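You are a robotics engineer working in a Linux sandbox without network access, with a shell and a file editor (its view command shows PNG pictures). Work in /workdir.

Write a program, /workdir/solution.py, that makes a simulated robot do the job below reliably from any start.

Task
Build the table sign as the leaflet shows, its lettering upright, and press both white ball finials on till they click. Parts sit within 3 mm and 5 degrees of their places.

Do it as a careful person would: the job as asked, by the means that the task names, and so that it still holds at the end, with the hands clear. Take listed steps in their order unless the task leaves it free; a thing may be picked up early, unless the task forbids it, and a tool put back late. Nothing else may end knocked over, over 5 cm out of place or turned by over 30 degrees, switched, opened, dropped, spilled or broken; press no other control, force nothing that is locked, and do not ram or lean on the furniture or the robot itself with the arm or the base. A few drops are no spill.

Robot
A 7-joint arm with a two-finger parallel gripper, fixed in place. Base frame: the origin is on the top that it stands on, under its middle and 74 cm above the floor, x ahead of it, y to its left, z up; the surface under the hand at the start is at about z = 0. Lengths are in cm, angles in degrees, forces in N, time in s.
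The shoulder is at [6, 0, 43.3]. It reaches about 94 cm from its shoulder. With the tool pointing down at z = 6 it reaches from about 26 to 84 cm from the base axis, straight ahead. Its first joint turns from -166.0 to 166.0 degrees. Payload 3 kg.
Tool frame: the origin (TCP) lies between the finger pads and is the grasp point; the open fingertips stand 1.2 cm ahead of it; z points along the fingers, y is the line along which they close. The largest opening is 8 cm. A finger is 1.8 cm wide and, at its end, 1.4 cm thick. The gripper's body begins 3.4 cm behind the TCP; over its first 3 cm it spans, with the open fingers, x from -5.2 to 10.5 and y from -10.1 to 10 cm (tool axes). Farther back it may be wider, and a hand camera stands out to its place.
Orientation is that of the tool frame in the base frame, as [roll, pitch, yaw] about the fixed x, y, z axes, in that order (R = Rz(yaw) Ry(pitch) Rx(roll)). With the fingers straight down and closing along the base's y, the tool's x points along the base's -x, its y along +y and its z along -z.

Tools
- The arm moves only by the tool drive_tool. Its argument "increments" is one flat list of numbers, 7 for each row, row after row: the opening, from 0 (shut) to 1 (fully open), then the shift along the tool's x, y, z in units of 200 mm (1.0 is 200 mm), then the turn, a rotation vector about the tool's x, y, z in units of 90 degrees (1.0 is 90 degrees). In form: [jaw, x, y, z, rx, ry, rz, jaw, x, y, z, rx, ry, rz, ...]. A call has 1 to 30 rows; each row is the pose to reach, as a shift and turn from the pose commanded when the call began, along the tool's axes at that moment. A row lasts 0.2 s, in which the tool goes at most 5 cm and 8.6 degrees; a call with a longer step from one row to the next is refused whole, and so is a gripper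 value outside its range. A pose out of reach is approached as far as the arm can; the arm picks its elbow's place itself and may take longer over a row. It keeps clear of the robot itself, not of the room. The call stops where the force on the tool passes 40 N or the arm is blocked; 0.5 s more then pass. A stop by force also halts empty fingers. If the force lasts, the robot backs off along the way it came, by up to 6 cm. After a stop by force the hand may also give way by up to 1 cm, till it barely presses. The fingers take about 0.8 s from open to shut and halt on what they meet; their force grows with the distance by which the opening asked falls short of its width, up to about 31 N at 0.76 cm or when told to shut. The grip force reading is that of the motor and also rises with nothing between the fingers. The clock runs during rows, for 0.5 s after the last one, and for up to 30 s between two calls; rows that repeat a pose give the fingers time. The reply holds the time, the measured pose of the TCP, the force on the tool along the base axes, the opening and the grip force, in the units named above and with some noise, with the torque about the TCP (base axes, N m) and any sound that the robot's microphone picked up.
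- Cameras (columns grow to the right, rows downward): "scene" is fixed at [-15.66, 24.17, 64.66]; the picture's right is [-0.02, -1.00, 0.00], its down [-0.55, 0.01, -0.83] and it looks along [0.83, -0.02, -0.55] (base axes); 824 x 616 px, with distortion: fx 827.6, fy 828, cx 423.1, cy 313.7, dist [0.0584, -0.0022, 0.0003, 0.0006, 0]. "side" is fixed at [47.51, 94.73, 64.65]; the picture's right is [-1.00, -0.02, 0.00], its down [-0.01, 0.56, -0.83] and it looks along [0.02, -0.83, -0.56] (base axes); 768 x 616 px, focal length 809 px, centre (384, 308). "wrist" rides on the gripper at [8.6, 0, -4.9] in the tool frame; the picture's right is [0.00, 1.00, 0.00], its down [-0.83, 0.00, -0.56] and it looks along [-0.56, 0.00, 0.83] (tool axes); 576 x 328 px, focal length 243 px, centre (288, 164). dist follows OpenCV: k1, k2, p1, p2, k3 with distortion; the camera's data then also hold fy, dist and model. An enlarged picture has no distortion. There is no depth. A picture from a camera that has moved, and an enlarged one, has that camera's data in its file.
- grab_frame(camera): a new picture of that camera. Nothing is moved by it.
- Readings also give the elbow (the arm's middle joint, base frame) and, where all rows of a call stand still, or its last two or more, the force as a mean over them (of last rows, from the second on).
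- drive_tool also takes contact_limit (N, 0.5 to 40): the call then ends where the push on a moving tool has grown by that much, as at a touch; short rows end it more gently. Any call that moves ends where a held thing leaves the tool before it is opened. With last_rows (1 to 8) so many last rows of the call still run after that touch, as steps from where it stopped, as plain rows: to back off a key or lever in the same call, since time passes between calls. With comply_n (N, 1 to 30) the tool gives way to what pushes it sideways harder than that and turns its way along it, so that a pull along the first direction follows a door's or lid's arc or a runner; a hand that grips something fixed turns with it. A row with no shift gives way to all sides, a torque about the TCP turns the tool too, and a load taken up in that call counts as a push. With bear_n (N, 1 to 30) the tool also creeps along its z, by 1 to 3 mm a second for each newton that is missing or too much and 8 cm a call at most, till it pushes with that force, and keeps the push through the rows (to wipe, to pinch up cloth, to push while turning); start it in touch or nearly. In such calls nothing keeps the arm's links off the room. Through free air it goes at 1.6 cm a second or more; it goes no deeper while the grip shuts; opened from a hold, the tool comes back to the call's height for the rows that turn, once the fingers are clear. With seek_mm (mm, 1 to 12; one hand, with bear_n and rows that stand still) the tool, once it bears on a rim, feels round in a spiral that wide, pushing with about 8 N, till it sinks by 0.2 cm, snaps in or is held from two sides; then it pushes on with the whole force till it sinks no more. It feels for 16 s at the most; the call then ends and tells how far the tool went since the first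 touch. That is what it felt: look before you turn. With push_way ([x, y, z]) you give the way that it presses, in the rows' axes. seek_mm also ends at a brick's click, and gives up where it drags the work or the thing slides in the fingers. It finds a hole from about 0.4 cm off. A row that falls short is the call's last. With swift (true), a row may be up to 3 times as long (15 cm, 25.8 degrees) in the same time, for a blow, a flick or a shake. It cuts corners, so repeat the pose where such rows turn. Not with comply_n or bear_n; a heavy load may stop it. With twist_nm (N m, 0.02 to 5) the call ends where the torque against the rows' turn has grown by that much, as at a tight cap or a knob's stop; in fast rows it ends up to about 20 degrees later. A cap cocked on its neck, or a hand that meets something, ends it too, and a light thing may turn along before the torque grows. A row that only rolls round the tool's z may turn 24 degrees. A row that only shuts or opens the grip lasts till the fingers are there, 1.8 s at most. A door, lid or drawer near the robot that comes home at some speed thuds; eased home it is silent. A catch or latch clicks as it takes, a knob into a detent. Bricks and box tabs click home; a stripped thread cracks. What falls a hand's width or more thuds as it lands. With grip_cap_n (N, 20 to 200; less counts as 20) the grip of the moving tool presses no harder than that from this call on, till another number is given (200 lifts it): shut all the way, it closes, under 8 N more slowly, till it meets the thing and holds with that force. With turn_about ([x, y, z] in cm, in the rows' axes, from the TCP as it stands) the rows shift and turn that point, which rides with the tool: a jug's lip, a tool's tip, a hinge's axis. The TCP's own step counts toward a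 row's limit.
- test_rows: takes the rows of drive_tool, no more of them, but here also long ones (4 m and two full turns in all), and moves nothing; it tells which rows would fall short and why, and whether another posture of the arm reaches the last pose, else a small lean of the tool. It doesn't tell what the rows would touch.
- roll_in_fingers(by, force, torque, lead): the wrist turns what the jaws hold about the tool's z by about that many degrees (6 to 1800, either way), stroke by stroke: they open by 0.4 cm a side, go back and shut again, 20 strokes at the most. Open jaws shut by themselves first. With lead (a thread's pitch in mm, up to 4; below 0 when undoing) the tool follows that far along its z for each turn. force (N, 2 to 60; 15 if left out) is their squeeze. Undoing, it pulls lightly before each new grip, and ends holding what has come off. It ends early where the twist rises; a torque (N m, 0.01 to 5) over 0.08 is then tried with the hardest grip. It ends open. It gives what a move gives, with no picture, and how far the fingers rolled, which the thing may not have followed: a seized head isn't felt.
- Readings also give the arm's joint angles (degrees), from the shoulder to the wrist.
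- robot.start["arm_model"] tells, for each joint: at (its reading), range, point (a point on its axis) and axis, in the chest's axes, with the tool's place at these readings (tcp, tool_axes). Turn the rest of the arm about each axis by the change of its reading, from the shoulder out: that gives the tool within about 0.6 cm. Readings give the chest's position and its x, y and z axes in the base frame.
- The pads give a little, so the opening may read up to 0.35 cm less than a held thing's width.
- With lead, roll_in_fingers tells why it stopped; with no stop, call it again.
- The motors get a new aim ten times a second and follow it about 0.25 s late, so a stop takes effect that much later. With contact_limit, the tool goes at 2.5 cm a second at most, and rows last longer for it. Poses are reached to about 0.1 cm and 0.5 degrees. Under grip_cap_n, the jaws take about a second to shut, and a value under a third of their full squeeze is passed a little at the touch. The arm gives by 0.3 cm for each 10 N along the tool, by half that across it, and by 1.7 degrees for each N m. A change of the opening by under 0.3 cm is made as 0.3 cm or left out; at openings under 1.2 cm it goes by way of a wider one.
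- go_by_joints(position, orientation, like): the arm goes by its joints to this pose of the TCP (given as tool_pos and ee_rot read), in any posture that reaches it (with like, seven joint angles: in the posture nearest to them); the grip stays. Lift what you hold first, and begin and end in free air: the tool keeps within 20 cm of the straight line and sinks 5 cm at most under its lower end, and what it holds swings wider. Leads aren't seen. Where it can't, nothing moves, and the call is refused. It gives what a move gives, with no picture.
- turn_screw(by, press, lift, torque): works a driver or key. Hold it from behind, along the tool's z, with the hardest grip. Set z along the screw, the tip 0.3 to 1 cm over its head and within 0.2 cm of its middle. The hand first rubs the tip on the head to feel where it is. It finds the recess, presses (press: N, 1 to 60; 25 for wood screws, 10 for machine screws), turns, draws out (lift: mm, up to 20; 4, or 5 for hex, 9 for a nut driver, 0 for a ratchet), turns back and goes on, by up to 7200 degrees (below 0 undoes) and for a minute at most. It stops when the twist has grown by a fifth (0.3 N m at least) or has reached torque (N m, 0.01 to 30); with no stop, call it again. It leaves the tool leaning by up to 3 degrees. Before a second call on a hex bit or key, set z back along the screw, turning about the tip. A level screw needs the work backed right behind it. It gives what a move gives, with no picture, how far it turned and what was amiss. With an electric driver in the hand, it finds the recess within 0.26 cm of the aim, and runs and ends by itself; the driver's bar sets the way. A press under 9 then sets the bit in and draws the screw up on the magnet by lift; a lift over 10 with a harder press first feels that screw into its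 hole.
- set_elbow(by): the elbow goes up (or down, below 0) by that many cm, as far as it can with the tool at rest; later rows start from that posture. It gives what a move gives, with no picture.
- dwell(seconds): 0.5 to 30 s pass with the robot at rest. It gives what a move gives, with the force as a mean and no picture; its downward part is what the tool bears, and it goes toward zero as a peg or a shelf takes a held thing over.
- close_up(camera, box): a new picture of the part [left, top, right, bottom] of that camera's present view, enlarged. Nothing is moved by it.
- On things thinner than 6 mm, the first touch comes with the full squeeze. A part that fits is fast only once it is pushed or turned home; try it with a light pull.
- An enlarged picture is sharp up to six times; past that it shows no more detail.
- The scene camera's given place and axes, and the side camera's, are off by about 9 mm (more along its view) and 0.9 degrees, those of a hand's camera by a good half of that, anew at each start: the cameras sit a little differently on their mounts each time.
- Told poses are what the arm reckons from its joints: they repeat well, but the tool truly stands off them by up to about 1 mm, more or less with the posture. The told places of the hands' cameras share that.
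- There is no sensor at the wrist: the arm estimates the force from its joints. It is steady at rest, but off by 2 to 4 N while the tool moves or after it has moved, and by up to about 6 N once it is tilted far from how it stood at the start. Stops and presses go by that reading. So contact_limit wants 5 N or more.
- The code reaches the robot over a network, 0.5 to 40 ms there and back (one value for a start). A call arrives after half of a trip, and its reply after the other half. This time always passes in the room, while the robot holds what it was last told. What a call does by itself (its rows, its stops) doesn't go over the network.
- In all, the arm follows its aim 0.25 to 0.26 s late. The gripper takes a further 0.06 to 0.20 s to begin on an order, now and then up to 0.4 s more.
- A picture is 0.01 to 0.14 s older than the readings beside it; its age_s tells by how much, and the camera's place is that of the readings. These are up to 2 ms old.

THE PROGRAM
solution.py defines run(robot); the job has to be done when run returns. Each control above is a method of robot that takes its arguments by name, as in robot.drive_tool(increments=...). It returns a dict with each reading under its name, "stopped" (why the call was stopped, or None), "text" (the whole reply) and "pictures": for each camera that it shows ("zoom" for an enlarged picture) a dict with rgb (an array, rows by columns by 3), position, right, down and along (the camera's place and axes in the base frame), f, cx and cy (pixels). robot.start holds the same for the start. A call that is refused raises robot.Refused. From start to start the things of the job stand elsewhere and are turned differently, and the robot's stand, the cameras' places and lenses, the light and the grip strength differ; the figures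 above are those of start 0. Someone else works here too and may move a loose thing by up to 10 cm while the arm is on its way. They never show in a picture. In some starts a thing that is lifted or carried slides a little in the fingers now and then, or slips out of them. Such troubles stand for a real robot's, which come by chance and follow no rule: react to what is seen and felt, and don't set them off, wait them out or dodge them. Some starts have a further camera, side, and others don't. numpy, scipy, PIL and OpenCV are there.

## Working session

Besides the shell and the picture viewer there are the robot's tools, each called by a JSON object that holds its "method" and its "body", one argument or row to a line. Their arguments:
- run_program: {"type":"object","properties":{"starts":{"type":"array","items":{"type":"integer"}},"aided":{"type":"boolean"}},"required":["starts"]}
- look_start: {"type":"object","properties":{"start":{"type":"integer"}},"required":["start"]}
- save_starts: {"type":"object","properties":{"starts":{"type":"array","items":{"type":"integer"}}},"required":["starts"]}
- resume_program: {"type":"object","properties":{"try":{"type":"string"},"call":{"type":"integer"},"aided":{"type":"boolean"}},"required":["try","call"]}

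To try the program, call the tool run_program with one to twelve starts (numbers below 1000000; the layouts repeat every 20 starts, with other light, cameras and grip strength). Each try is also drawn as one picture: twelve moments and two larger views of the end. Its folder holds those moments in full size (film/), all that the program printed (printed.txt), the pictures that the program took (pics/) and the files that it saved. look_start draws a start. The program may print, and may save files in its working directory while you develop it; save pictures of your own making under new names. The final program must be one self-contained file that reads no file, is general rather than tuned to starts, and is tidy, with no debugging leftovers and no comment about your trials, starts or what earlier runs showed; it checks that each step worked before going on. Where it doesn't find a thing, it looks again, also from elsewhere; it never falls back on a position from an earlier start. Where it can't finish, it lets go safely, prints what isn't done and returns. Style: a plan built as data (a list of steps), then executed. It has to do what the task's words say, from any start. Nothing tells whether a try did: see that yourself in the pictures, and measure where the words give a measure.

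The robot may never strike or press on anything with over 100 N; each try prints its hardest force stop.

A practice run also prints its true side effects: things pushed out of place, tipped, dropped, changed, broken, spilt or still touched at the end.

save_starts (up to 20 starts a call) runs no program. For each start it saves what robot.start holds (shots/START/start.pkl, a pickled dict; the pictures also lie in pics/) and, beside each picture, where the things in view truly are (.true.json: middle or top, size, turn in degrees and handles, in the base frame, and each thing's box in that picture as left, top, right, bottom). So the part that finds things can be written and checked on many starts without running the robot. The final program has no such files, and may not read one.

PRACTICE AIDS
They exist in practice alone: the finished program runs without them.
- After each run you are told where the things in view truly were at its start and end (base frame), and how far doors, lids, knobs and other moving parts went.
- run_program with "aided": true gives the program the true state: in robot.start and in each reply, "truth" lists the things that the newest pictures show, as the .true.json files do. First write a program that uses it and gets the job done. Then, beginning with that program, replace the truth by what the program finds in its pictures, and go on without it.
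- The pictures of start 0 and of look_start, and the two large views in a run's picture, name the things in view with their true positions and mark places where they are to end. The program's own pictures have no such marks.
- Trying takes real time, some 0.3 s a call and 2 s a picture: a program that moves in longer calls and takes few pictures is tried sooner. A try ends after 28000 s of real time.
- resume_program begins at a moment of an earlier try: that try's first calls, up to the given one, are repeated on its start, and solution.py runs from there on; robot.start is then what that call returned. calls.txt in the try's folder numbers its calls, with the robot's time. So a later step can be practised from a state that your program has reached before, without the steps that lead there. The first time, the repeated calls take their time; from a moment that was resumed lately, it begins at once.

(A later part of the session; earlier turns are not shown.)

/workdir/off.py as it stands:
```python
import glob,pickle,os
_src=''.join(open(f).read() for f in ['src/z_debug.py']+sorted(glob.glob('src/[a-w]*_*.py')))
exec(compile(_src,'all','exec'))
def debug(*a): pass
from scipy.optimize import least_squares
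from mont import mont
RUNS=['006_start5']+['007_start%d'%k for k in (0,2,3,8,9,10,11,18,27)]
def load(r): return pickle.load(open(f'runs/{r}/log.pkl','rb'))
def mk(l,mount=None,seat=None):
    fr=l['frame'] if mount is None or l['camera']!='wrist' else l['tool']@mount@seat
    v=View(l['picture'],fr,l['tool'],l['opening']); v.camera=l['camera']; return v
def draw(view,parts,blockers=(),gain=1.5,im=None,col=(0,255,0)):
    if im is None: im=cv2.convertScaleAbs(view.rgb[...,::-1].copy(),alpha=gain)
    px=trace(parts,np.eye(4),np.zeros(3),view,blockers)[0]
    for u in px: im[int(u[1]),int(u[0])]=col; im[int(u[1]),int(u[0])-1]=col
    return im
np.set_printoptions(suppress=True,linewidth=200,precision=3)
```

```bash
cd /workdir && cat src/j_build.py src/z_debug.py
```

```text
# ---------------------------------------------------------------- taking and putting down

Kind = namedtuple("Kind", "shape opening handle yaws host seats tip entry push")
"""How a part is handled: the fingers' opening round it; the point where they take it, and from which sides;
what takes it, and its places there; its leading point; how far above its place that meets the host; the last push."""

KINDS = {
    "post": Kind(POST, 4.2, (0, 0, 12.1), range(0, 360, 90), "foot",
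                 [flat(SOCKET_X, 0, FOOT_TOP - TENON), flat(-SOCKET_X, 0, FOOT_TOP - TENON, 180)], (0, 0, 0), TENON, 12),
    "board": Kind(BOARD, 2.5, (0, 0, 4.3), (0, 180), "foot",
                  [flat(0, 0, FOOT_TOP + BOARD_REST, yaw) for yaw in (0, 180)], (0, 0, -2), 11.0, 8),
    "finial": Kind(BALL, 3.6, (0, 0, BALL_MIDDLE), range(0, 360, 15), "post",
                   [flat(PEG_X, 0, POST_TOP, yaw) for yaw in range(0, 360, 30)], (0, 0, 0), 1.0, 30),
}

FINGERTIPS = box((-0.9, 0.9), (-3.5, 3.5), (1.2,))
HOVER = 6.0


def lowest(frame, points):
    return carry(frame, points)[:, 2].min()


def clear_of(floor, tool):
    """The tool's pose, raised as far as the fingertips need to stay off a surface at that height."""
    return raised(tool, max(0.0, floor + 0.25 - lowest(tool, FINGERTIPS)))


def has_fallen(part):
    return lean_of(part.frame) > 15


def slant_of(tool):
    return 180 - lean_of(tool)


def grips_on(part):
    """The tool's poses that close the fingers on a part along a level line, each with what it costs to hold it so.

    A finial is taken alike however it lies, and also a little askew, which helps in tight places.
    A fallen post may be taken anywhere along its shaft.
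    """
    kind, frame = KINDS[part.name], part.frame
    handles, skews = [(kind.handle, 0)], [(np.eye(4), 0)]
    if part.name == "finial":
        frame = pose(part.middle() - kind.handle)
        skews += [(skew, 5) for way in (-1, 1) for skew in (pose((0.35 * way, 0, 0)), pose(turn=(5 * way, 0, 0)))]
    if part.name == "post" and has_fallen(part):
        handles += [(kind.handle - UP * lower, lower) for lower in (2, 4, 6, 8)]
    floor = max(0.0, lowest(part.frame, part.shape.corners) - 0.1)
    for (handle, cost), (skew, more), yaw, tilt in itertools.product(handles, skews, kind.yaws, range(-180, 180, 10)):
        tool = frame @ upright_tool(handle, yaw, tilt) @ skew
        if slant_of(tool) < 52 and abs(tool[2, 1]) < 0.2:
            tool = clear_of(floor, tool)
            off = carry(inverse(tool) @ frame, handle)
            if abs(off[0]) < 0.55 and off[2] < 0.8:
                yield tool, cost + more + slant_of(tool) ** 2 / 120


class Handler(Scout):
    """Takes loose parts, puts them down, and finds them again."""

    def ways_to_take(self, part, space):
        """The feasible grips on a part, each after its cost and the part."""
        ways = list(grips_on(part))
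        if not ways:
            return []
        tools, costs = zip(*ways)
        costs += space.costs([[raised(tool, HOVER), tool] for tool in tools], KINDS[part.name].opening, part)
        costs += 30 * space.hidden([raised(tool, HOVER) @ self.eyes.seat for tool in tools], part.middle(), part)
        return [(cost, part, inverse(part.frame) @ tool) for cost, tool in zip(costs, tools) if cost < FEASIBLE]

    def see_loose(self, part):
        """Measures a part from just above it."""
        if has_fallen(part):
            return self.measure([part], self.pictures(part), (0.2, 0.2, 0.05, 0.5, 0.5, 1), 0.45)
        if part.name == "post":
            views = self.pictures(part, POST.corners, POST_HEAD)
            return self.measure([part], views, on_table(0.25, 1)) and not self.check_groove(part, views[1:])
        return self.measure([part], self.pictures(part), on_table(0.25, 1 if part.name == "board" else 0.01), 0.55)

    def see_held(self, part):
        """Measures how a part sits in the fingers, and looks more widely if it has slid in them."""
        self.check_grip()
        if part.name == "post":
            spots, play = (POST.solids[0], POST.solids[1], POST_HEAD), np.array((0.4, 0.03, 0.4, 0.2, 4, 0.3))
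        elif part.name == "board":
            near = np.sign(carry(inverse(part.frame), self.eyes.seat[:3, 3])[0])
            spots, play = BOARD_EDGE * (near, 1, 1), np.array((0.4, 0.03, 0.4, 0.2, 4, 0.3))
        else:
            spots, play = (), np.array((0.2, 0.03, 0.2, 0.2, 1, 0.01))
        seen = self.measure([part], self.pictures(part, *spots, slack=0.4), play, 0.72)
        if not seen:
            self.measure([part], self.pictures(part, *spots, slack=2), play * (3, 1, 3, 1, 2, 1), 0.5)
            seen = self.measure([part], self.pictures(part, *spots, slack=0.4), play)
        debug("TRUTH", truth(part.name))  # DEBUG
        if not seen:
            raise Trouble(f"the {part.name} is not seen in the fingers")

    def take(self, part, grip):
        hand = self.hand
        hand.set_opening(KINDS[part.name].opening)
        self.travel(raised(part.frame @ grip, HOVER))
        part.home = part.frame
        if not self.see_loose(part):
            self.lose(part)
            raise Trouble(f"the {part.name} is not as it was seen")
        goal = part.frame @ grip
        hand.go(raised(goal, HOVER - 2))
        if not hand.feel(goal):
            raise Trouble(f"the fingers met something on the way to the {part.name}")
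        hand.rest()
        hand.go(goal)
        hand.set_opening(0)
        part.home, part.frame, part.held = part.frame, inverse(hand.tool) @ part.frame, True
        self.check_grip()
        if not hand.go(raised(hand.aim, 5), 1.0):
            self.check_grip()
            raise Trouble(f"the {part.name} does not come up")
        hand.rest()
        self.see_held(part)

    def let_go(self, opening):
        self.hand.set_opening(opening)
        self.hand.go(raised(self.hand.aim, HOVER), 1.5)
        self.hand.rest()

    def put_down(self, part, place):
        """Lowers the held part till it bears at a place, and lets go. How it then rests is yet to be seen."""
        tool = clear_of(0.2, place @ inverse(part.frame))
        self.travel(raised(tool, HOVER))
        self.hand.feel(raised(tool, -0.25), 0.3)
        part.home = place
        self.lose(part)
        self.let_go(KINDS[part.name].opening)

    def foreseen(self):
        """The space as it will be when the posts and the board stand in the foot."""
        space, foot = copy.copy(self.space), self.named("foot")[0].frame
        space.parts = [part for part in space.parts if part.name not in ("post", "board")]
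        space.parts += [Part(name, KINDS[name].shape, foot @ seat) for name in ("post", "board") for seat in KINDS[name].seats]
        return space

    def free_spot(self, part):
        """A point on the bare table, well within reach and away from everything but the part."""
        ways = list(itertools.product(range(32, 66, 3), self.bearing + np.arange(-60, 61, 4)))
        points = np.array([self.arm.base + flat(0, 0, 0, bearing)[:3, 0] * radius for radius, bearing in ways])
        fence = self.space.fence()
        gaps = [other.shape.distance(carry(inverse(other.frame), points + 2 * UP))
                for other in self.space.standing() + self.foreseen().standing() if other is not part]
        gaps = np.min([*gaps, -(points[:, :2] @ fence[:, :2].T + fence[:, 2]).max(1)], axis=0)
        patches = points[:, None] + lathe([(radius, 0) for radius in (2, 5, 8, 11)])
        table = self.table_tint()
        bare = np.max([(np.abs(view.tint_at(patches) - table) < 0.2).mean(1) for view in self.overviews], axis=0)
        merit = 2 * np.minimum(gaps, 16) + 60 * bare - np.abs(norm(points - self.arm.base) - 50) / 4
        merit += self.space.chance(len(points)) - norm(points - part.middle()) / 10
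        debug("free spot", points[merit.argmax()].round(), gaps[merit.argmax()], bare[merit.argmax()])  # DEBUG
        return points[merit.argmax()]

    def way_aside(self, part):
        """The grip on a part, and the tool's pose at a free spot, that leave it as upright as the hand can.

        A post that cannot be stood up from where it lies is laid down at the spot.
        """
        point, ways = self.free_spot(part), []
        slants = range(-90, 91, 10) if has_fallen(part) else range(-20, 21, 10)
        tools = [upright_tool(point, yaw, tilt) for yaw in range(0, 360, 30) for tilt in slants]

        @functools.lru_cache(None)
        def costs_at(height):
            runs = [[raised(tool, height + HOVER), raised(tool, height)] for tool in tools]
            return self.space.costs(runs, KINDS[part.name].opening, part)

        for cost, _, grip in self.ways_to_take(part, self.space):
            leans = np.array([lean_of(tool @ inverse(grip)) for tool in tools])
            if part.name == "post":
                costs = np.select([leans < 5, np.abs(leans - 90) < 5], [costs_at(round(grip[2, 3])), costs_at(1.7) + 90], np.inf)
            else:
                costs = costs_at(1.7) + leans
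            ways.append((cost + costs.min(), grip, tools[costs.argmin()]))
        cost, grip, tool = min(ways, key=lambda way: way[0], default=(np.inf, None, None))
        if cost > 3 * FEASIBLE:
            raise Trouble(f"the hand has no room to move the {part.name}")
        debug("set aside", round(cost), "pick slant", round(180 - lean_of(part.frame @ grip)), "handle %.1f" % grip[2, 3], "put slant", round(180 - lean_of(tool)), "lean", round(lean_of(part.frame)), "->", round(lean_of(tool @ inverse(grip))))  # DEBUG
        return grip, tool

    def set_aside(self, part):
        grip, tool = self.way_aside(part)
        self.take(part, grip)
        place = tool @ part.frame
        place = levelled(place) if lean_of(place) < 15 else place
        centring = (tool[:3, 3] - carry(place, part.shape.middle)) * (1, 1, 0)
        self.put_down(part, shifted(place, centring - UP * lowest(place, part.shape.corners)))
        self.find_missing()

    def places(self, name):
        """The free places for a kind of part: the host and the pose on it."""
        kind = KINDS[name]
        taken = [part.frame[:3, 3] for part in self.named(name) if part.mounted]
        hosts = [host for host in self.named(kind.host) if host in self.sign()]
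        return [(host, seat) for host in hosts for seat in kind.seats
                if all(norm((host.frame @ seat)[:3, 3] - point) > 3 for point in taken)]

    def in_place(self, part):
        """Whether a part sits at a place that is free. A finial counts from when it is on its peg."""
        offsets = [inverse(host.frame @ seat) @ part.frame for host, seat in self.places(part.name)]
        if part.name == "finial":
            return any(norm(offset[:3, 3]) < 0.7 for offset in offsets)
        return any(norm(carry(offset, part.shape.middle) - part.shape.middle) < 0.3 and norm(turn_of(offset)) < 5
                   for offset in offsets)

    def find_missing(self):
        """Finds each part that was moved, was put down or has slipped from the fingers."""
        while self.missing:
            part = self.missing[0]
            seats = {tuple((host.frame @ seat)[:2, 3].round()): host.frame @ seat for host, seat in self.places(part.name)}
            likely = list(seats.values()) + ([] if part.name == "finial" else [part.home])
            if not any(self.examine(part, guesses) for guesses in self.leads(part, likely)):
                raise Trouble(f"the {part.name} could not be found again")
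            if part.name == "finial" and lean_of(part.frame) < 25:
                part.frame = flat(*part.middle()[:2], part.frame[2, 3] if part.frame[2, 3] > 1 else 0)
            part.mounted = self.in_place(part)
            self.space.parts.append(self.missing.pop(0))

    def recover(self):
        """After a setback: puts back what the hand holds, and looks for what has gone astray."""
        self.rise(self.hand.tool[2, 3] + 3)
        if self.load():
            self.put_down(self.load(), self.load().home)
        self.find_missing()
        self.space.widen()

    def withdraw(self):
        """Sets down whatever the hand still holds, right where it is, and takes the hand away."""
        if self.load():
            self.hand.feel(raised(self.hand.aim, 1.5 - self.hand.aim[2, 3]))
            self.let_go(KINDS[self.load().name].opening)
        self.rise(SIDE_VIEW_HEIGHT)


# ---------------------------------------------------------------- building

class Builder(Handler):
    """Mounts the parts."""

    def make_room(self):
        """Moves each finial aside that the hand could hardly get at once the sign stands."""
        for ball in self.named("finial"):
            later = len(self.ways_to_take(ball, self.foreseen()))
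            debug("room for ball", show(ball.frame), later)  # DEBUG
            if later < 25 and len(self.ways_to_take(ball, self.space)) > 2 * later + 5:
                self.set_aside(ball)

    def place_costs(self, name, grips):
        """For each free place and each grip, what it costs to mount the part there."""
        kind, places = KINDS[name], self.places(name)
        costs = []
        for host, group in itertools.groupby(places, key=lambda place: place[0]):
            tools = [host.frame @ seat @ grip for _, seat in group for grip in grips]
            costs.append(self.space.costs([[raised(tool, kind.entry + 3), tool] for tool in tools], kind.opening, host))
        return places, np.concatenate(costs).reshape(len(places), -1)

    def best_grip(self, parts):
        """The part and the grip on it that suit both the taking and the mounting best."""
        ways = sorted((way for part in parts for way in self.ways_to_take(part, self.space)), key=lambda way: way[0])[:60]
        if ways:
            costs = self.place_costs(parts[0].name, [grip for _, _, grip in ways])[1].min(0) + [way[0] for way in ways]
            debug("best grip", parts[0].name, round(costs.min(), 1), show(ways[costs.argmin()][2]))  # DEBUG
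            if costs.min() < 2 * FEASIBLE:
                return ways[costs.argmin()][1:]
        raise Trouble(f"the hand has no room to take and mount the {parts[0].name}")

    def see_sign(self, spread):
        sign = self.sign()
        seen = self.measure(sign, self.pictures(sign[0]), spread)
        debug("TRUTH", truth("foot"))  # DEBUG
        return seen

    def bring(self, part):
        """Carries the held part to high above a free place, and returns that."""
        for _ in range(3):
            places, costs = self.place_costs(part.name, [inverse(part.frame)])
            if costs.min() > FEASIBLE:
                raise Trouble(f"the hand has no room to mount the {part.name}")
            host, seat = places[costs.argmin()]
            place = host.frame @ seat
            self.travel(raised(place, 20 - lowest(place, part.shape.corners)) @ inverse(part.frame))
            self.see_held(part)
            if self.see_sign(on_table(0.5, 1.5)):
                return host, seat
            self.find_sign()
        raise Trouble("the foot is not where it was seen")

    def line_up(self, part, host, seat):
        """Takes the held part to just short of its host, and measures both from there."""
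        hand = self.hand
        free = hand.feel(raised(host.frame @ seat, KINDS[part.name].entry + 1.3) @ inverse(part.frame))
        if not free:
            hand.go(raised(hand.aim, 1.5))
        hand.rest()
        self.see_held(part)
        if not self.see_sign(on_table(0.2, 0.5)):
            raise Trouble("the foot is not where it was seen")
        if host.mounted and not self.measure([host], self.pictures(host, POST_HEAD, slack=0.4), on_table(0.15, 0.5)):
            raise Trouble("the peg is not seen")

    def lower(self, part, place, height, step, limit):
        """Lowers the held part without turning it, steering its leading point to the height above its place."""
        hand, tip = self.hand, KINDS[part.name].tip
        hand.aim = hand.tool
        way = carry(raised(place, height), tip) - carry(part.at(hand.tool), tip)
        free = hand.feel(shifted(hand.aim, way), step, limit)
        self.check_grip()
        debug("lower to", height, "free", free, "left", np.round(carry(part.at(hand.tool), tip) - carry(place, tip), 2), np.round(turn_of(inverse(place) @ part.at(hand.tool)), 1))  # DEBUG
        return free

    def insert(self, part, place):
        """Lowers the held part by feel and pushes it home. Tells whether it went in; if not, it is lifted off."""
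        hand, kind = self.hand, KINDS[part.name]
        hand.go(raised(place, kind.entry + 1.0) @ inverse(part.frame))
        hand.rest()
        for height in (kind.entry + 0.6, kind.entry + 0.25, *np.arange(kind.entry - 0.5, 0.6, -1.5), -0.8):
            if not self.lower(part, place, height, 0.15 if abs(height - kind.entry) < 1 else 0.3, 8):
                break
        left = (part.at(hand.tool) - place)[2, 3]
        if left < 0.7:
            self.lower(part, place, left - 1.5, 0.1, kind.push)
        else:
            hand.go(raised(hand.aim, 0.5))
        return left < 0.7

    def mount(self, part):
        kind = KINDS[part.name]
        host, seat = self.bring(part)
        for aside in ((0, 0), (0, 0), (0.07, 0), (-0.07, 0), (0, 0.07), (0, -0.07)):
            self.line_up(part, host, seat)
            if self.insert(part, host.frame @ seat @ flat(*aside)):
                break
        else:
            raise Trouble(f"the {part.name} does not go in")
        part.frame, part.held = host.frame @ seat, False
        self.let_go(kind.opening)
        seen = self.measure([part], self.pictures(part), (0.2, 0.2, 0.05, 0.01, 0.01, 0.5))
        debug("TRUTH", truth(part.name))  # DEBUG
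        part.mounted = seen and self.in_place(part)
        if not part.mounted:
            self.lose(part)
            raise Trouble(f"the {part.name} is not seen in its place")

    def add(self, name, count):
        """Mounts parts of a kind till there are so many on the sign, standing up first any that has fallen."""
        for _ in range(10):
            loose = [part for part in self.named(name) if not part.mounted]
            if len(self.named(name)) - len(loose) >= count:
                return
            fallen = [part for part in loose if has_fallen(part)]
            if fallen:
                self.set_aside(fallen[0])
            else:
                self.take(*self.best_grip(loose))
                self.mount(self.load())
        raise Trouble(f"the {name} does not stay upright")

    def click_home(self, count):
        """Unless so many finials have clicked, presses on those on the pegs with the shut fingertips."""
        hand = self.hand
        for ball in [part for part in self.named("finial") if part.mounted]:
            if hand.clicks >= count:
                return
            top = carry(ball.frame, UP * BALL_TOP)
            tools = [upright_tool(top, yaw, tilt) @ pose(-1.2 * UP) for yaw in range(0, 360, 30) for tilt in (-10, 0, 10)]
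            costs = self.space.costs([[raised(tool, HOVER), tool] for tool in tools], 0, ball)
            tool = tools[np.argmin(costs + [slant_of(tool) for tool in tools])]
            hand.set_opening(0)
            self.travel(raised(tool, HOVER))
            hand.feel(raised(tool, -1.5), 0.2, KINDS["finial"].push)
            self.let_go(KINDS["finial"].opening)
        if hand.clicks < count:
            raise Trouble("no click was heard")

    def inspect(self):
        """Looks at the whole sign from three sides."""
        sign = self.sign()
        points = np.vstack([carry(part.frame, part.shape.corners) for part in sign])
        views = self.around(points.mean(0), lambda: self.eyes.close(points, 1))
        if not all(self.compare([part], views, (0.15, 0.15, 0.15, 1, 1, 1)).quality > 0.5 for part in sign):
            raise Trouble("not all parts are seen in their places")


# ---------------------------------------------------------------- the plan

Step = namedtuple("Step", "goal action arguments", defaults=[()])

PLAN = [
    Step("find the foot, the posts and the board", Builder.survey),
    Step("find the finials", Builder.find_finials),
    Step("keep the finials within reach", Builder.make_room),
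    Step("stand the first post in the foot", Builder.add, ("post", 1)),
    Step("stand the second post in the foot", Builder.add, ("post", 2)),
    Step("slide the board down the grooves", Builder.add, ("board", 1)),
    Step("put the first finial on", Builder.add, ("finial", 1)),
    Step("have the first finial click home", Builder.click_home, (1,)),
    Step("put the second finial on", Builder.add, ("finial", 2)),
    Step("have the second finial click home", Builder.click_home, (2,)),
    Step("check the finished sign", Builder.inspect),
]
ATTEMPTS = 6


def carry_out(builder, step, failures):
    """Tries a step, and after a setback again. Tells whether it worked."""
    for attempt in range(ATTEMPTS):
        builder.space.setbacks = attempt
        try:
            if attempt:
                builder.recover()
            step.action(builder, *step.arguments)
            return True
        except failures as trouble:
            print(f"Setback while trying to {step.goal}: {trouble}.")
            debug("TROUBLE", trouble, truth("", "scene"), truth("", "wrist"))  # DEBUG
    return False


def run(robot):
    start_debug(robot)  # DEBUG
    builder, undone = Builder(robot), list(PLAN)
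    try:
        while undone and carry_out(builder, undone[0], (Trouble, robot.Refused)):
            undone.pop(0)
            debug("=====", undone[0].goal if undone else "end", truth("", "scene"))  # DEBUG
    finally:
        builder.withdraw()
        print("Not done: " + "; ".join(step.goal for step in undone) + "." if undone else "The sign is built.")
    save_log()  # DEBUG
LOG = []
def debug(*a):
    with open("debug.txt", "a") as f: print(*a, file=f)
def logged(view):
    LOG.append(dict(picture=view.picture, camera=view.camera, tool=view.tool, frame=view.frame, opening=view.opening, tag=TAG[0]))
    return view
TAG = [""]
def save_log():
    import pickle
    pickle.dump(LOG, open("log.pkl", "wb"))
ROBOT = []
def start_debug(robot):
    ROBOT.append(robot)
def truth(name, cam="wrist"):
    robot = ROBOT[0]
    if "truth" not in robot.start: return ""
    name = dict(board="chalk").get(name, name)
    return [(t["name"].split()[-1][-5:], t["centre"], t["yaw"], t["tilt"]) for t in robot.grab_frame(camera=cam)["truth"] if name in t["name"] and "letter" not in t["name"]]
def show(f): return np.round(f[:3, 3], 2).tolist(), np.round(turn_of(f), 1).tolist()
```

View /workdir/start0/pics/000_scene.png

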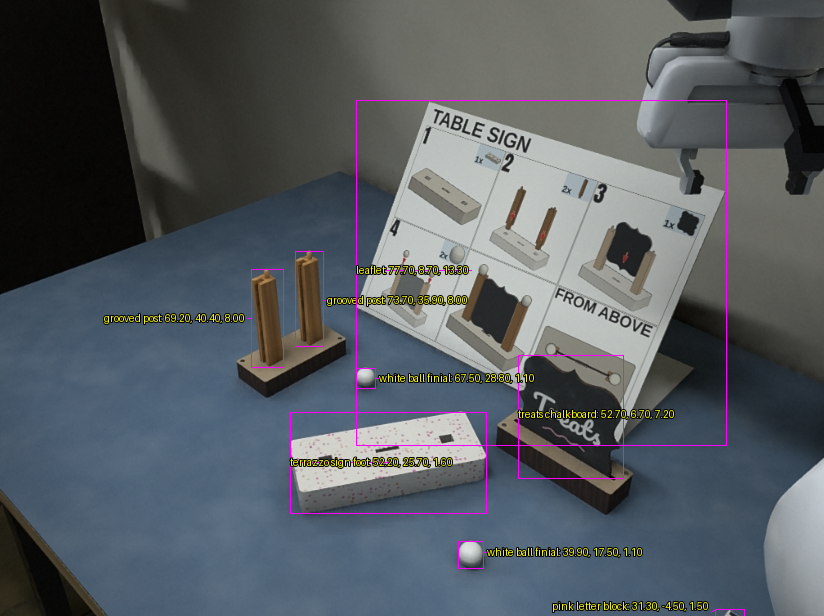

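```bash
cd /workdir && cat sh.sh dbg.sh chk.py ev.py sub.py x8.py; ls runs | tail -40
```

```text
#!/bin/bash
./dbg.sh $1 ${2:-170} | grep -E "DROPPED|EXAMINED|set aside|free spot|TROUBLE|left the tool|thud|stopped" | grep -v "as much as\|contact" | sed 's/\(TROUBLE[^[]*\).*/\1/' | awk '!s[$0]++ || /TROUBLE/' | head -${3:-20}
#!/bin/bash
grep -v '^   t.*\] $' runs/$1/debug.txt | grep -v '^route' | sed "s/the force on the tool changed by as much as was asked; the commanded pose now lies on the row's line, as far along as the tool got/contact/" | cut -c1-${2:-220}
import sys,glob,ast,numpy as np
for d in sorted(glob.glob(f'runs/{sys.argv[1]}_start*')):
    ls=[l for l in open(d+'/debug.txt') if l.startswith('=====') and '[(' in l]
    l=ls[-1]; T=ast.literal_eval(l[l.index('[('):])
    f=[t for t in T if t[0]=='foot'][0]; P=[t for t in T if t[0]=='post']
    a=np.radians(f[2]); R=np.array([[np.cos(a),np.sin(a)],[-np.sin(a),np.cos(a)]])
    out=[]
    for t in T:
        if t[0] in('post','board','inial'):
            p=R@(np.subtract(t[1],f[1])[:2]); x=dict(post=6.65,board=0,inial=7.15)[t[0]]*np.sign(p[0]); z=dict(post=8.7,board=9.2,inial=16.1)[t[0]]
            out.append('%s%+d(%.2f %.2f %.1f t%d)'%(t[0][0],np.sign(x),p[0]-x,p[1],t[1][2]-z,t[3]))
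    print(d[5:],l[6:14],*out)
import sys,glob,re,ast,numpy as np
for d in sorted(glob.glob(f'runs/{sys.argv[1]}_start*')):
    print('##',d[5:])
    last=None
    for l in open(d+'/debug.txt'):
        if l.startswith('=====') and '[(' in l:
            T=ast.literal_eval(l[l.index('[('):]); step=l[6:l.index('[(')]
            if last:
                for t in T:
                    same=[u for u in last if u[0]==t[0]]
                    if same and t[1][2]<3 and min(np.linalg.norm(np.subtract(t[1],u[1])) for u in same)>0.25 and len(same)>=sum(u[0]==t[0] for u in T): print('  moved before',step,t,same)
            last=T
        m=re.match(r"fit \['(\w+)'\] held q ([\d.]+) \[(.*?)\] \[(.*?)\]",l)
        if m:
            dd=np.array(m[3].split(),float); t=np.array(m[4].split(),float)
            if abs(dd).max()>0.25 or abs(t).max()>1.5 or float(m[2])<0.68: print('  ',l.strip()[:110])
        if l.startswith(('LOST','TROUBLE','NOT SEEN')): print('  ',l.strip()[:int(sys.argv[2]) if len(sys.argv)>2 else 90])
        if 'left the tool' in l or 'thud' in l or 'out of reach' in l or 'passe' in l: print('  ',l.strip()[:200])
def sub(p,a,b):
    s=open(p).read(); assert s.count(a)==1,(p,a,s.count(a)); open(p,'w').write(s.replace(a,b))
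def cut(p,a,b,new):
    s=open(p).read(); i=s.index(a); j=len(s) if b is None else s.index(b,i); open(p,'w').write(s[:i]+new+s[j:])

# deliberate drops, to practise the recovery
DROPS = {"post": 1, "finial": 1}
_bring = Builder.bring
def bring(self, part):
    if DROPS.get(part.name):
        DROPS[part.name] -= 1
        rnd = np.random.default_rng(int(abs(ROBOT[0].start["tool_pos"][0]) * 100) + len(LOG))
        hand = self.hand
        way = (self.named("foot")[0].frame[:3, 3] - part.home[:3, 3]) * (1, 1, 0)
        low = lowest(part.at(hand.tool), part.shape.corners)
        hand.go(raised(hand.aim, 20 - low))
        hand.go(shifted(hand.aim, way * rnd.uniform(0.1, 0.6)))
        hand.go(hand.aim @ pose(turn=(0, rnd.uniform(-9, 9), 0)))
        v = unit(way) * 1.5
        hand.jaw = 0.4
        hand.drive([shifted(hand.aim, v * k) for k in (1, 2, 3)])
        hand.set_opening(0)
        ROBOT[0].dwell(seconds=1.5)
        debug("DROPPED", truth(part.name, "scene"))
        self.check_grip()
    return _bring(self, part)
Builder.bring = bring
013_start25
013_start33
013_start35
013_start55
014_start12
014_start14
014_start3
014_start7
015_start0
015_start10
015_start14
015_start15
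015_start19
015_start6
016_start12
016_start14
016_start19
016_start3
016_start6
016_start7
017_start1
017_start12
017_start19
017_start3
017_start7
017_start9
018_start101
018_start102
018_start104
018_start105
018_start107
018_start108
018_start111
018_start113
018_start114
018_start115
018_start116
018_start119
019_start102
020_start108
```

```bash
cd /workdir && python3 ev.py 018 60 | cut -c1-130 | grep -v "^   t\|moved" | head -70; python3 chk.py 018 | cut -c1-220
```

```text
## 018_start101
## 018_start102
   TROUBLE the finial is not as it was seen [('foot', [42.1, -1
   TROUBLE the arm cannot get its elbow on top [('foot', [42.1,
   TROUBLE there is no free way for the arm [('foot', [42.1, -1
   TROUBLE there is no free way for the arm [('foot', [42.1, -1
   TROUBLE there is no free way for the arm [('foot', [42.1, -1
   TROUBLE there is no free way for the arm [('foot', [42.1, -1
## 018_start104
   TROUBLE the post is not in the fingers [('foot', [41.5, 29.4
   TROUBLE the board is not in the fingers [('foot', [41.5, 29.
   TROUBLE the board could not be found again [('foot', [41.5, 
   TROUBLE the board could not be found again [('foot', [41.5, 
   TROUBLE the board could not be found again [('foot', [41.5, 
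   TROUBLE the board could not be found again [('foot', [41.5, 
   TROUBLE the board could not be found again [('foot', [41.5, 
## 018_start105
   TROUBLE the board is not as it was seen [('foot', [15.5, 56.
## 018_start107
## 018_start108
   TROUBLE the board is not in the fingers [('foot', [35.6, 17.
   fit ['board'] held q 0.53 [-0.74 -0.05 -0.02] [ 0.2 -6.1 -0.3] -> ([35.92, -3.49, 12.08], [5.8, -4.4, 45.1]) n
   fit ['board'] held q 0.83 [-0.09 -0.09  3.25] [ 0.6  7.2 -0.2] -> ([34.95, -4.23, 8.98], [0.2, 8.0, 45.5]) n53
   fit ['board'] held q 0.85 [-0.2  -0.02 -0.04] [ 0.1 -2.9  0.1] -> ([35.11, -4.1, 8.98], [1.2, 5.3, 45.4]) n260
   fit ['board'] held q 0.85 [-0.16  0.04 -0.28] [-0.3 -3.3  0. ] -> ([35.7, 17.75, 21.71], [2.3, -2.3, 81.5]) n2
   TROUBLE the finial is not in the fingers [('foot', [35.6, 17
   fit ['finial'] held q 0.63 [-0.09 -0.02 -0.04] [ 0.  -0.4 -0. ] -> ([36.03, -14.87, 7.13], [-1.9, -179.9, 0.1]
   fit ['finial'] held q 0.61 [-0.08 -0.02 -0.05] [ 0.  -0.4 -0. ] -> ([36.04, -14.87, 7.14], [-1.9, -179.9, 0.1]
   fit ['finial'] held q 0.60 [-0.02 -0.01  0.02] [-0.  -0.4  0. ] -> ([36.01, -14.88, 7.13], [-1.9, -179.7, 0.5]
   TROUBLE the finial is not in the fingers [('foot', [35.6, 17
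   TROUBLE the finial is not in the fingers [('foot', [35.6, 17
   TROUBLE the fingers met something on the way to the finial [
   TROUBLE the fingers met something on the way to the finial [
   TROUBLE the fingers met something on the way to the finial [
## 018_start111
   TROUBLE the finial is not in the fingers [('foot', [2.3, 70.
## 018_start113
   fit ['board'] held q 0.92 [ 0.19 -0.04 -0.69] [-0.4 -0.9 -0.1] -> ([27.49, 36.92, 12.89], [-1.3, 0.3, 90.7]) n
   TROUBLE the hand has no room to mount the board [('foot', [2
   fit ['board'] held q 0.86 [ 0.18 -0.   -0.52] [-0.2 -0.3 -0.2] -> ([20.13, 46.1, 26.97], [-0.2, 0.3, -98.7]) n
## 018_start114
   fit ['finial'] held q 0.51 [-0.12  0.05  0.19] [-0.  -0.1 -0. ] -> ([10.48, 80.2, 4.88], [-0.0, -0.1, -0.0]) n
   fit ['finial'] held q 0.60 [-1.38  0.01  0.83] [-0.  -0.4 -0. ] -> ([11.31, 79.73, 3.83], [-0.2, -0.3, -0.0]) 
   fit ['finial'] held q 0.61 [0.18 0.05 0.06] [-0.   0.3 -0. ] -> ([19.7, 46.72, 19.94], [0.3, 0.6, 49.8]) n51 L
   fit ['finial'] held q 0.44 [0.21 0.04 0.04] [-0.   0.3 -0. ] -> ([19.68, 46.7, 19.97], [0.3, 0.6, 49.8]) n51 L
   fit ['finial'] held q 0.57 [0.16 0.04 0.07] [-0.   0.3 -0. ] -> ([19.72, 46.71, 19.92], [0.3, 0.6, 49.8]) n51 
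   TROUBLE the finial is not seen in the fingers [('foot', [13.
   TROUBLE the finial is not in the fingers [('foot', [13.2, 44
## 018_start115
## 018_start116
## 018_start119
018_start101 end [('f p+1(0.07 -0.06 0.0 t0) p-1(-0.05 -0.08 0.0 t0) b+0(-0.06 -0.08 0.0 t0) i-1(-0.05 -0.08 0.0 t0) i+1(0.07 -0.06 0.0 t0)
018_start102 put the  p-1(-0.07 0.09 0.0 t0) p+1(-0.06 -0.03 0.0 t0) b+0(0.00 0.00 0.0 t0) i-1(-17.13 -23.18 -15.0 t0) i-1(-9.79 0.28 -15.0 t0)
018_start104 slide th p-1(-0.02 0.04 0.0 t0) p+1(0.02 -0.04 0.0 t0) b+0(-25.26 1.65 -2.0 t0) i-1(-2.86 -24.94 -15.0 t0) i-1(-13.54 8.37 -15.0 t0)
018_start105 end [('f p+1(-0.07 0.04 0.0 t0) p-1(-0.07 -0.06 0.0 t0) b+0(0.00 0.00 0.0 t0) i-1(-0.07 -0.07 0.0 t0) i+1(-0.07 0.05 0.0 t0)
018_start107 end [('f p+1(-0.01 0.09 0.0 t0) p-1(-0.02 0.04 0.0 t0) b+0(0.05 0.09 0.0 t0) i+1(-0.02 0.15 0.0 t0) i-1(-0.02 -0.02 0.0 t0)
018_start108 put the  p-1(-0.02 0.07 0.0 t0) p+1(0.22 -0.04 0.0 t2) b+0(0.30 0.04 0.0 t0) i-1(-21.78 -2.55 -15.0 t0) i-1(-12.83 5.67 -15.0 t0)
018_start111 end [('f p-1(-0.01 -0.09 0.0 t0) p+1(0.06 -0.04 0.0 t0) b+0(0.00 0.00 0.0 t0) i+1(0.01 -0.03 0.0 t0) i-1(-0.05 -0.06 0.0 t0)
018_start113 end [('f p+1(0.03 0.04 0.0 t0) p-1(-0.03 -0.04 0.0 t0) b+0(-0.10 -0.02 0.0 t0) i+1(0.03 0.02 0.0 t0) i-1(-0.03 -0.02 0.0 t0)
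018_start114 end [('f p-1(-0.06 -0.01 0.0 t0) p+1(-0.07 -0.05 0.0 t0) b+0(-0.09 0.03 0.0 t0) i-1(-0.09 -0.02 0.0 t0) i+1(-0.03 -0.04 0.0 t0)
018_start115 end [('f p+1(-0.03 0.08 0.0 t0) p-1(-0.07 -0.09 0.0 t1) b+0(-0.20 -0.02 0.0 t0) i-1(-0.17 -0.04 0.0 t1) i+1(-0.03 0.12 0.0 t0)
018_start116 end [('f p+1(-0.00 -0.10 0.0 t0) p-1(-0.04 0.00 0.0 t0) b+0(-0.09 0.04 0.0 t0) i+1(-0.06 -0.06 0.0 t0) i-1(-0.07 0.01 0.0 t0)
018_start119 end [('f p-1(0.05 -0.00 0.0 t0) p+1(0.04 -0.05 0.0 t0) b+0(-0.05 -0.08 0.0 t0) i-1(-0.04 0.01 0.0 t0) i+1(-0.02 -0.09 0.0 t0)
```

```bash
cd /workdir && ./dbg.sh 018_start108 200 | sed -n '/===== slide the board/,/===== put the first/p' | head -60
```

```text
===== slide the board down the grooves [('foot', [35.6, 17.5, 1.6], 82.0, 0), ('post', [34.6, 10.9, 8.7], -98.0, 0), ('post', [36.6, 24.1, 8.7], 82.0, 0), ('board', [35.0, -3.9, 7.2], -135.0, 0), ('in
best grip board 8.1 ([0.0, 0.0, 4.3], [-0.0, -170.0, -0.0])
fit ['board']  q 0.83 [-0.05 -0.06 -0.  ] [0. 0. 0.] -> ([35.07, -3.88, 7.19], [0.0, 0.0, 45.1]) n247 L49
   t 223.6 p [35.07, -3.89, 16.55] F [2.3, -0.2, -0.8] w 0.0 q [14, 1, -22, 169, -26, 18, -29] ['stopped in row 5: the held thing left the tool; the commanded pose is now the measured one']
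TROUBLE the board is not in the fingers [('foot', [35.6, 17.5, 1.6], 82.0, 0), ('post', [34.6, 10.9, 8.7], -98.0, 0), ('post', [36.6, 24.1, 8.7], 82.0, 0), ('board', [35.5, -3.9, 7.2], -135.0, 4), ('i
fit ['board']  q 0.84 [0.45 0.07 0.01] [2.7 2.8 0.1] -> ([35.52, -3.81, 7.21], [3.6, 1.6, 45.2]) n1257 L52
fit ['board']  q 0.92 [-0.01  0.01 -0.  ] [-0.  0. -0.] -> ([35.51, -3.79, 7.2], [3.6, 1.6, 45.2]) n412 L52
fit ['board']  q 0.85 [-0.04 -0.04 -0.  ] [ 0. -0. -0.] -> ([35.48, -3.85, 7.21], [3.6, 1.6, 45.2]) n417 L52
fit ['board']  q 0.88 [0.01 0.   0.01] [ 0.  0. -0.] -> ([35.53, -3.81, 7.21], [3.6, 1.6, 45.2]) n427 L52
fit ['board']  q 0.89 [-0.  0.  0.] [ 0.1 -0.  -0.1] -> ([35.52, -3.8, 7.21], [3.7, 1.5, 45.1]) n1256 L52
EXAMINED board q 0.89 [35.52 -3.8   7.21] lean 4 [(4, 547)] [('board', [35.5, -3.9, 7.2], -135.0, 4)]
best grip board 9.4 ([0.0, 0.0, 4.3], [-0.0, -170.0, -0.0])
fit ['board']  q 0.78 [-0.01 -0.09 -0.01] [-0. -0. -0.] -> ([35.51, -3.9, 7.2], [3.7, 1.5, 45.1]) n333 L53
fit ['board'] held q 0.53 [-0.74 -0.05 -0.02] [ 0.2 -6.1 -0.3] -> ([35.92, -3.49, 12.08], [5.8, -4.4, 45.1]) n244 L57
fit ['board'] held q 0.83 [-0.09 -0.09  3.25] [ 0.6  7.2 -0.2] -> ([34.95, -4.23, 8.98], [0.2, 8.0, 45.5]) n537 L61
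fit ['board'] held q 0.85 [-0.2  -0.02 -0.04] [ 0.1 -2.9  0.1] -> ([35.11, -4.1, 8.98], [1.2, 5.3, 45.4]) n260 L65
TRUTH [('board', [35.5, -3.8, 9.3], -135.0, 4)]
fit ['board'] held q 0.85 [-0.03  0.05  0.02] [-0.5 -0.5  0.1] -> ([35.62, 17.5, 26.45], [0.5, -0.2, 81.5]) n266 L69
TRUTH [('board', [35.7, 17.9, 26.9], -99.0, 6)]
fit ['foot', 'post', 'post']  q 0.89 [0.1  0.12 0.  ] [0.  0.  0.1] -> ([35.7, 17.62, 0.0], [-0.0, -0.0, 81.8]) n299 L70
TRUTH [('foot', [35.6, 17.5, 1.6], 82.0, 0)]
fit ['board'] held q 0.85 [-0.16  0.04 -0.28] [-0.3 -3.3  0. ] -> ([35.7, 17.75, 21.71], [2.3, -2.3, 81.5]) n260 L74
TRUTH [('board', [35.7, 18.0, 21.9], -99.0, 6)]
fit ['foot', 'post', 'post']  q 0.89 [ 0.01 -0.    0.  ] [0. 0. 0.] -> ([35.72, 17.62, 0.0], [-0.0, 0.0, 81.8]) n288 L75
TRUTH [('foot', [35.6, 17.5, 1.6], 82.0, 0)]
lower to 11.6 free True left [ 0.03  0.03 11.64] [ 0.3 -0.3 -0. ]
lower to 11.25 free True left [-0.02 -0.04 11.18] [ 0.3 -0.2  0.1]
lower to 10.5 free True left [ 0.02 -0.   10.52] [ 0.3 -0.2  0.1]
lower to 9.0 free True left [-0.01  0.02  9.04] [ 0.3 -0.3  0.1]
lower to 7.5 free True left [-0.08  0.02  7.45] [ 0.3 -0.2  0.1]
lower to 6.0 free True left [ 0.04 -0.    6.03] [ 0.3 -0.2  0.1]
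lower to 4.5 free True left [ 0.04 -0.01  4.55] [ 0.3 -0.3  0.1]
lower to 3.0 free True left [ 0.01 -0.05  3.  ] [ 0.3 -0.2  0.1]
lower to 1.5 free True left [-0.03  0.04  1.43] [ 0.3 -0.2 -0. ]
   t 331.7 p [35.78, 17.66, 16.44] F [3.1, 0.8, 1.1] w 0.24 q [39, 7, -8, 160, -18, 20, -33] ["stopped in row 8: contact"]
lower to -0.8 free False left [ 0.04  0.04 -0.  ] [ 0.3 -0.3  0.1]
   t 333.2 p [35.79, 17.71, 16.38] F [2.5, 0.8, 0.8] w 0.24 q [39, 7, -8, 160, -18, 20, -33] ["stopped in row 5: contact"]
lower to -1.5003985947693348 free False left [ 0.04  0.08 -0.06] [ 0.3 -0.2  0.1]
fit ['board']  q 0.95 [0.   0.2  0.01] [-0.   0.  -0.2] -> ([35.72, 17.82, 9.21], [-0.0, 0.0, 81.6]) n201 L76
TRUTH [('board', [35.6, 17.8, 9.2], -99.0, 0)]
===== put the first finial on [('foot', [35.6, 17.5, 1.6], 82.0, 0), ('post', [34.6, 10.9, 8.7], -99.0, 0), ('post', [36.6, 24.3, 8.7], 82.0, 2), ('board', [35.6, 17.8, 9.2], -99.0, 0), ('inial', [34.
```

```bash
cd /workdir && cat st2.py; python3 st2.py 018 2>&1 | tail -40 | cut -c1-170; ./dbg.sh 018_start108 200 | grep -B6 "fingers met" | cut -c1-200 | head -30
```

```text
exec(open('off.py').read())
import re
arm=Arm(pickle.load(open('shots/0/start.pkl','rb')))
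rows=[]
for d in sorted(glob.glob('runs/01[2-8]_start*')):
    ls=open(d+'/debug.txt').read().split('\n'); prev=None
    for i,l in enumerate(ls):
        m=re.search(r' q (\[.*?\])',l)
        if l.startswith('   t') and m: prev=eval(m[1])
        if l.startswith('route level'):
            plan=np.array(eval(l[l.index('[['):]))[0]; act=None
            for k in ls[i+1:i+5]:
                m=re.search(r' q (\[.*?\])',k)
                if k.startswith('   t') and m: act=np.array(eval(m[1]),float)
                else: break
            if act is None: continue
            t,p,_=arm.chain(np.array([plan,act,prev],float))
            if norm(t[0,:3,3]-t[1,:3,3])>3: continue
            rows.append((d[5:].replace('start',''),norm(p[0,3]-p[1,3]),plan,act,np.array(prev)))
print(len(rows),np.percentile([r[1] for r in rows],(50,90,97,99)))
seen=set()
for r in sorted(rows,key=lambda r:-r[1]):
    key=tuple(r[2]//8)
    if r[1]>13 and key not in seen and len(seen)<26: seen.add(key); print(r[0],'%.0f'%r[1],'plan',r[2].astype(int),'act',r[3].astype(int),'from',r[4])
P=np.array([r[2] for r in rows]); D=np.array([r[1] for r in rows])
for nm,v,edges in (('q7 spare',np.minimum(P[:,6]+209,119-P[:,6]),(0,10,15,20,25,35,50,200)),('q4',P[:,3],(0,50,150,155,160,163,166,175)),('q6',P[:,5],(0,10,13,16,20,30,200))):
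    print(nm,[('%d-%d'%(a,b),int(((v>=a)&(v<b)).sum()),int((D[(v>=a)&(v<b)]>13).sum())) for a,b in zip(edges,edges[1:])])
1403 [ 1.758  5.736 10.694 17.62 ]
016_14 32 plan [-22 -30   0 148   0  72   0] act [ 50 -65 -58 144 -43  93  42] from [121 -31  -8 148  -4  72   4]
017_3 28 plan [  58  -24    0  164   -3   46 -200] act [ 121  -56  -68  160  -56   71 -160] from [ 94 -28 -23 147  12  65  70]
017_3 27 plan [  25  -18    0  159    1   45 -176] act [  94  -52  -73  155  -53   67 -135] from [ 91 -27 -20 147  13  65  68]
018_108 27 plan [  45   28   -3  149  -57   10 -200] act [ 156  -57 -122  145  -96   56 -186] from [  72   -3  -21  149    0   27 -190]
017_3 25 plan [  36  -18    0  159   -1   45 -184] act [ 103  -48  -71  155  -50   64 -147] from [ 89 -27 -19 147  14  66  68]
015_6 21 plan [  24  -31    0  170   -2   48 -194] act [  73  -49  -56  166  -46   63 -161] from [ 63 -38 -11 154 -25  78 -46]
017_3 21 plan [  65   49    5  106   68   95 -156] act [  20   71   52  111   30   66 -136] from [70 63 -8 70 10 47 57]
017_3 19 plan [  -8  -32    0  170    4   47 -151] act [  36  -46  -53  168  -39   57 -120] from [ 66 -23   2 142   1  70   0]
017_3 18 plan [   4  -26    0  165    3   46 -159] act [  53  -40  -56  163  -38   55 -128] from [ 72 -29  -6 148 -22  74 -50]
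016_6 18 plan [  64   13    0  127   -4   35 -153] act [  -4   37   70  123  -52   49 -122] from [ 26   7  49 138   1  37  94]
018_113 16 plan [  74   21    0  127    1   33 -188] act [  18   37   56  124  -46   44 -157] from [ 62  59  17  87 -24  38   1]
018_115 15 plan [  64   40    0  120    6   30 -167] act [  23   50   38  117  -45   40 -133] from [ 44  17  45 140 -41  35 -54]
016_14 15 plan [  11  -32    0  171    7   45 -133] act [  47  -41  -44  169  -29   50 -108] from [ 109  -11  -54  147  -13   47 -174]
017_3 14 plan [  -8  -33    0  171    4   47 -151] act [  28  -41  -43  169  -30   53 -126] from [  90  -28  -35  163  -24   50 -184]
018_108 14 plan [ -26   26   -1  150  -63   21 -190] act [ 106  -37 -138  148  -83   44 -180] from [-14 -17 -21 169 -61  16 -98]
017_3 14 plan [-32 -30   0 148   0  72   0] act [ 11 -39 -39 147 -21  76  20] from [ 67 -23   2 142   1  71  -1]
013_16 14 plan [ 67  31   0 110 -13  33  56] act [110  42 -45 109  34  37  26] from [  89   41    3  120    8   28 -156]
018_114 13 plan [ 93  -5   0 146  -9  40 100] act [ 16 -24  79 146  26  43  74] from [ 39 -25  42 162  33  36 -48]
014_14 13 plan [  99   40    0  122    0   19 -171] act [  63   47   32  118  -51   29 -137] from [ 82  43  17 115 -36  35 -24]
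q7 spare [('0-10', 11, 2), ('10-15', 16, 2), ('15-20', 24, 3), ('20-25', 30, 1), ('25-35', 67, 4), ('35-50', 127, 2), ('50-200', 1128, 17)]
q4 [('0-50', 1, 0), ('50-150', 1154, 16), ('150-155', 60, 1), ('155-160', 47, 4), ('160-163', 47, 0), ('163-166', 28, 3), ('166-175', 66, 7)]
q6 [('0-10', 17, 0), ('10-13', 17, 3), ('13-16', 16, 0), ('16-20', 22, 1), ('20-30', 101, 1), ('30-200', 1230, 26)]
fit ['finial']  q 0.75 [-0.04 -0.01  0.  ] [-0.8  2.   0.4] -> ([30.39, 27.03, 0.05], [-4.4, 7.3, 2.4]) n158 L106
EXAMINED finial q 0.94 [30.54 27.16  1.16] lean 51 [(51, 72), (51, 76), (8, 48)] [('inial', [30.4, 26.9, 1.3], 60.0, 54), ('inial', [27.2, -1.5, 1.1], -21.0, 0)]
free spot [29. 37.  0.] 10.431467488335466 0.96875
set aside 54 pick slant 10 handle 1.6 put slant 30 lean 51 -> 32
fit ['finial']  q 0.94 [-0.13 -0.22  0.05] [-0.1  0.1 -0.2] -> ([30.2, 26.08, 0.49], [-33.3, 43.4, 72.6]) n60 L107
   t 722.1 p [30.3, 27.2, 4.3] F [1.9, 0.5, 1.6] w 3.6 q [154, -67, -124, 143, -104, 62, -185] ["stopped in row 5: contact"]
TROUBLE the fingers met something on the way to the finial [('foot', [35.6, 17.5, 1.6], 82.0, 0), ('post', [34.6, 10.9, 8.7], -99.0, 0), ('post', [36.6, 24.3, 8.7], 82.0, 2), ('board', [35.6, 17.8, 9.
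free spot [31. 40.  0.] 11.474710881454527 0.96875
set aside 52 pick slant 10 handle 1.6 put slant 30 lean 51 -> 32
fit ['finial']  q 0.94 [0.01 0.01 0.03] [-0.1  0.1 -0.1] -> ([30.21, 26.09, 0.52], [-33.3, 43.6, 72.5]) n60 L108
   t 757.1 p [30.28, 27.23, 4.3] F [1.5, 3.4, 3.3] w 3.6 q [154, -67, -124, 143, -104, 62, -185] ["stopped in row 5: contact"]
TROUBLE the fingers met something on the way to the finial [('foot', [35.6, 17.5, 1.6], 82.0, 0), ('post', [34.6, 10.9, 8.7], -99.0, 0), ('post', [36.6, 24.3, 8.7], 82.0, 2), ('board', [35.6, 17.8, 9.
free spot [38. 39.  0.] 10.941426795314989 0.9791666666666666
set aside 57 pick slant 10 handle 1.6 put slant 30 lean 51 -> 32
fit ['finial']  q 0.96 [-0.03  0.02  0.  ] [-0.1  0.  -0.1] -> ([30.18, 26.11, 0.52], [-33.3, 43.7, 72.4]) n60 L109
   t 792.4 p [30.27, 27.29, 4.28] F [1.1, -0.5, 3.3] w 3.6 q [154, -67, -124, 143, -104, 62, -185] ["stopped in row 5: contact"]
TROUBLE the fingers met something on the way to the finial [('foot', [35.6, 17.5, 1.6], 82.0, 0), ('post', [34.6, 10.9, 8.7], -99.0, 0), ('post', [36.6, 24.3, 8.7], 82.0, 2), ('board', [35.6, 17.8, 9.
```

```bash
cd /workdir && grep -h -B1 "go_by_joints" runs/018_start1{01,08,02}/calls.txt | cut -c1-200 | head -30; grep -m3 -n "" runs/018_start108/debug.txt | cut -c1-260
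```

```text
3 3.9 s dwell
4 6.2 s go_by_joints
--
3 4.4 s dwell
4 6.6 s go_by_joints
--
314 447.8 s dwell
315 453.5 s go_by_joints
--
349 535.9 s dwell
350 539.2 s go_by_joints
--
450 734.3 s dwell
451 739.8 s go_by_joints
--
467 769.8 s dwell
468 775.3 s go_by_joints
--
3 4.2 s dwell
4 6.1 s go_by_joints
--
268 384.9 s dwell
269 386.6 s go_by_joints
270 387.6 s dwell
271 389.9 s go_by_joints
272 390.9 s dwell
273 392.5 s go_by_joints
274 393.6 s dwell
275 395.1 s go_by_joints
--
1:   t 0.0 p [22.56, 36.59, 26.63] F [0.0, 0.0, 0.0] w 8.0 q [63, -7, 3, 156, 1, 32, 65] 
2:spot foot ([35.99, 17.61, 0.0], [0.0, 0.0, 80.0]) 0.78
3:   t 3.4 p [22.55, 36.6, 42.04] F [0.8, 0.2, -0.9] w 8.0 q [61, -25, 4, 146, 2, 59, 64] 
```

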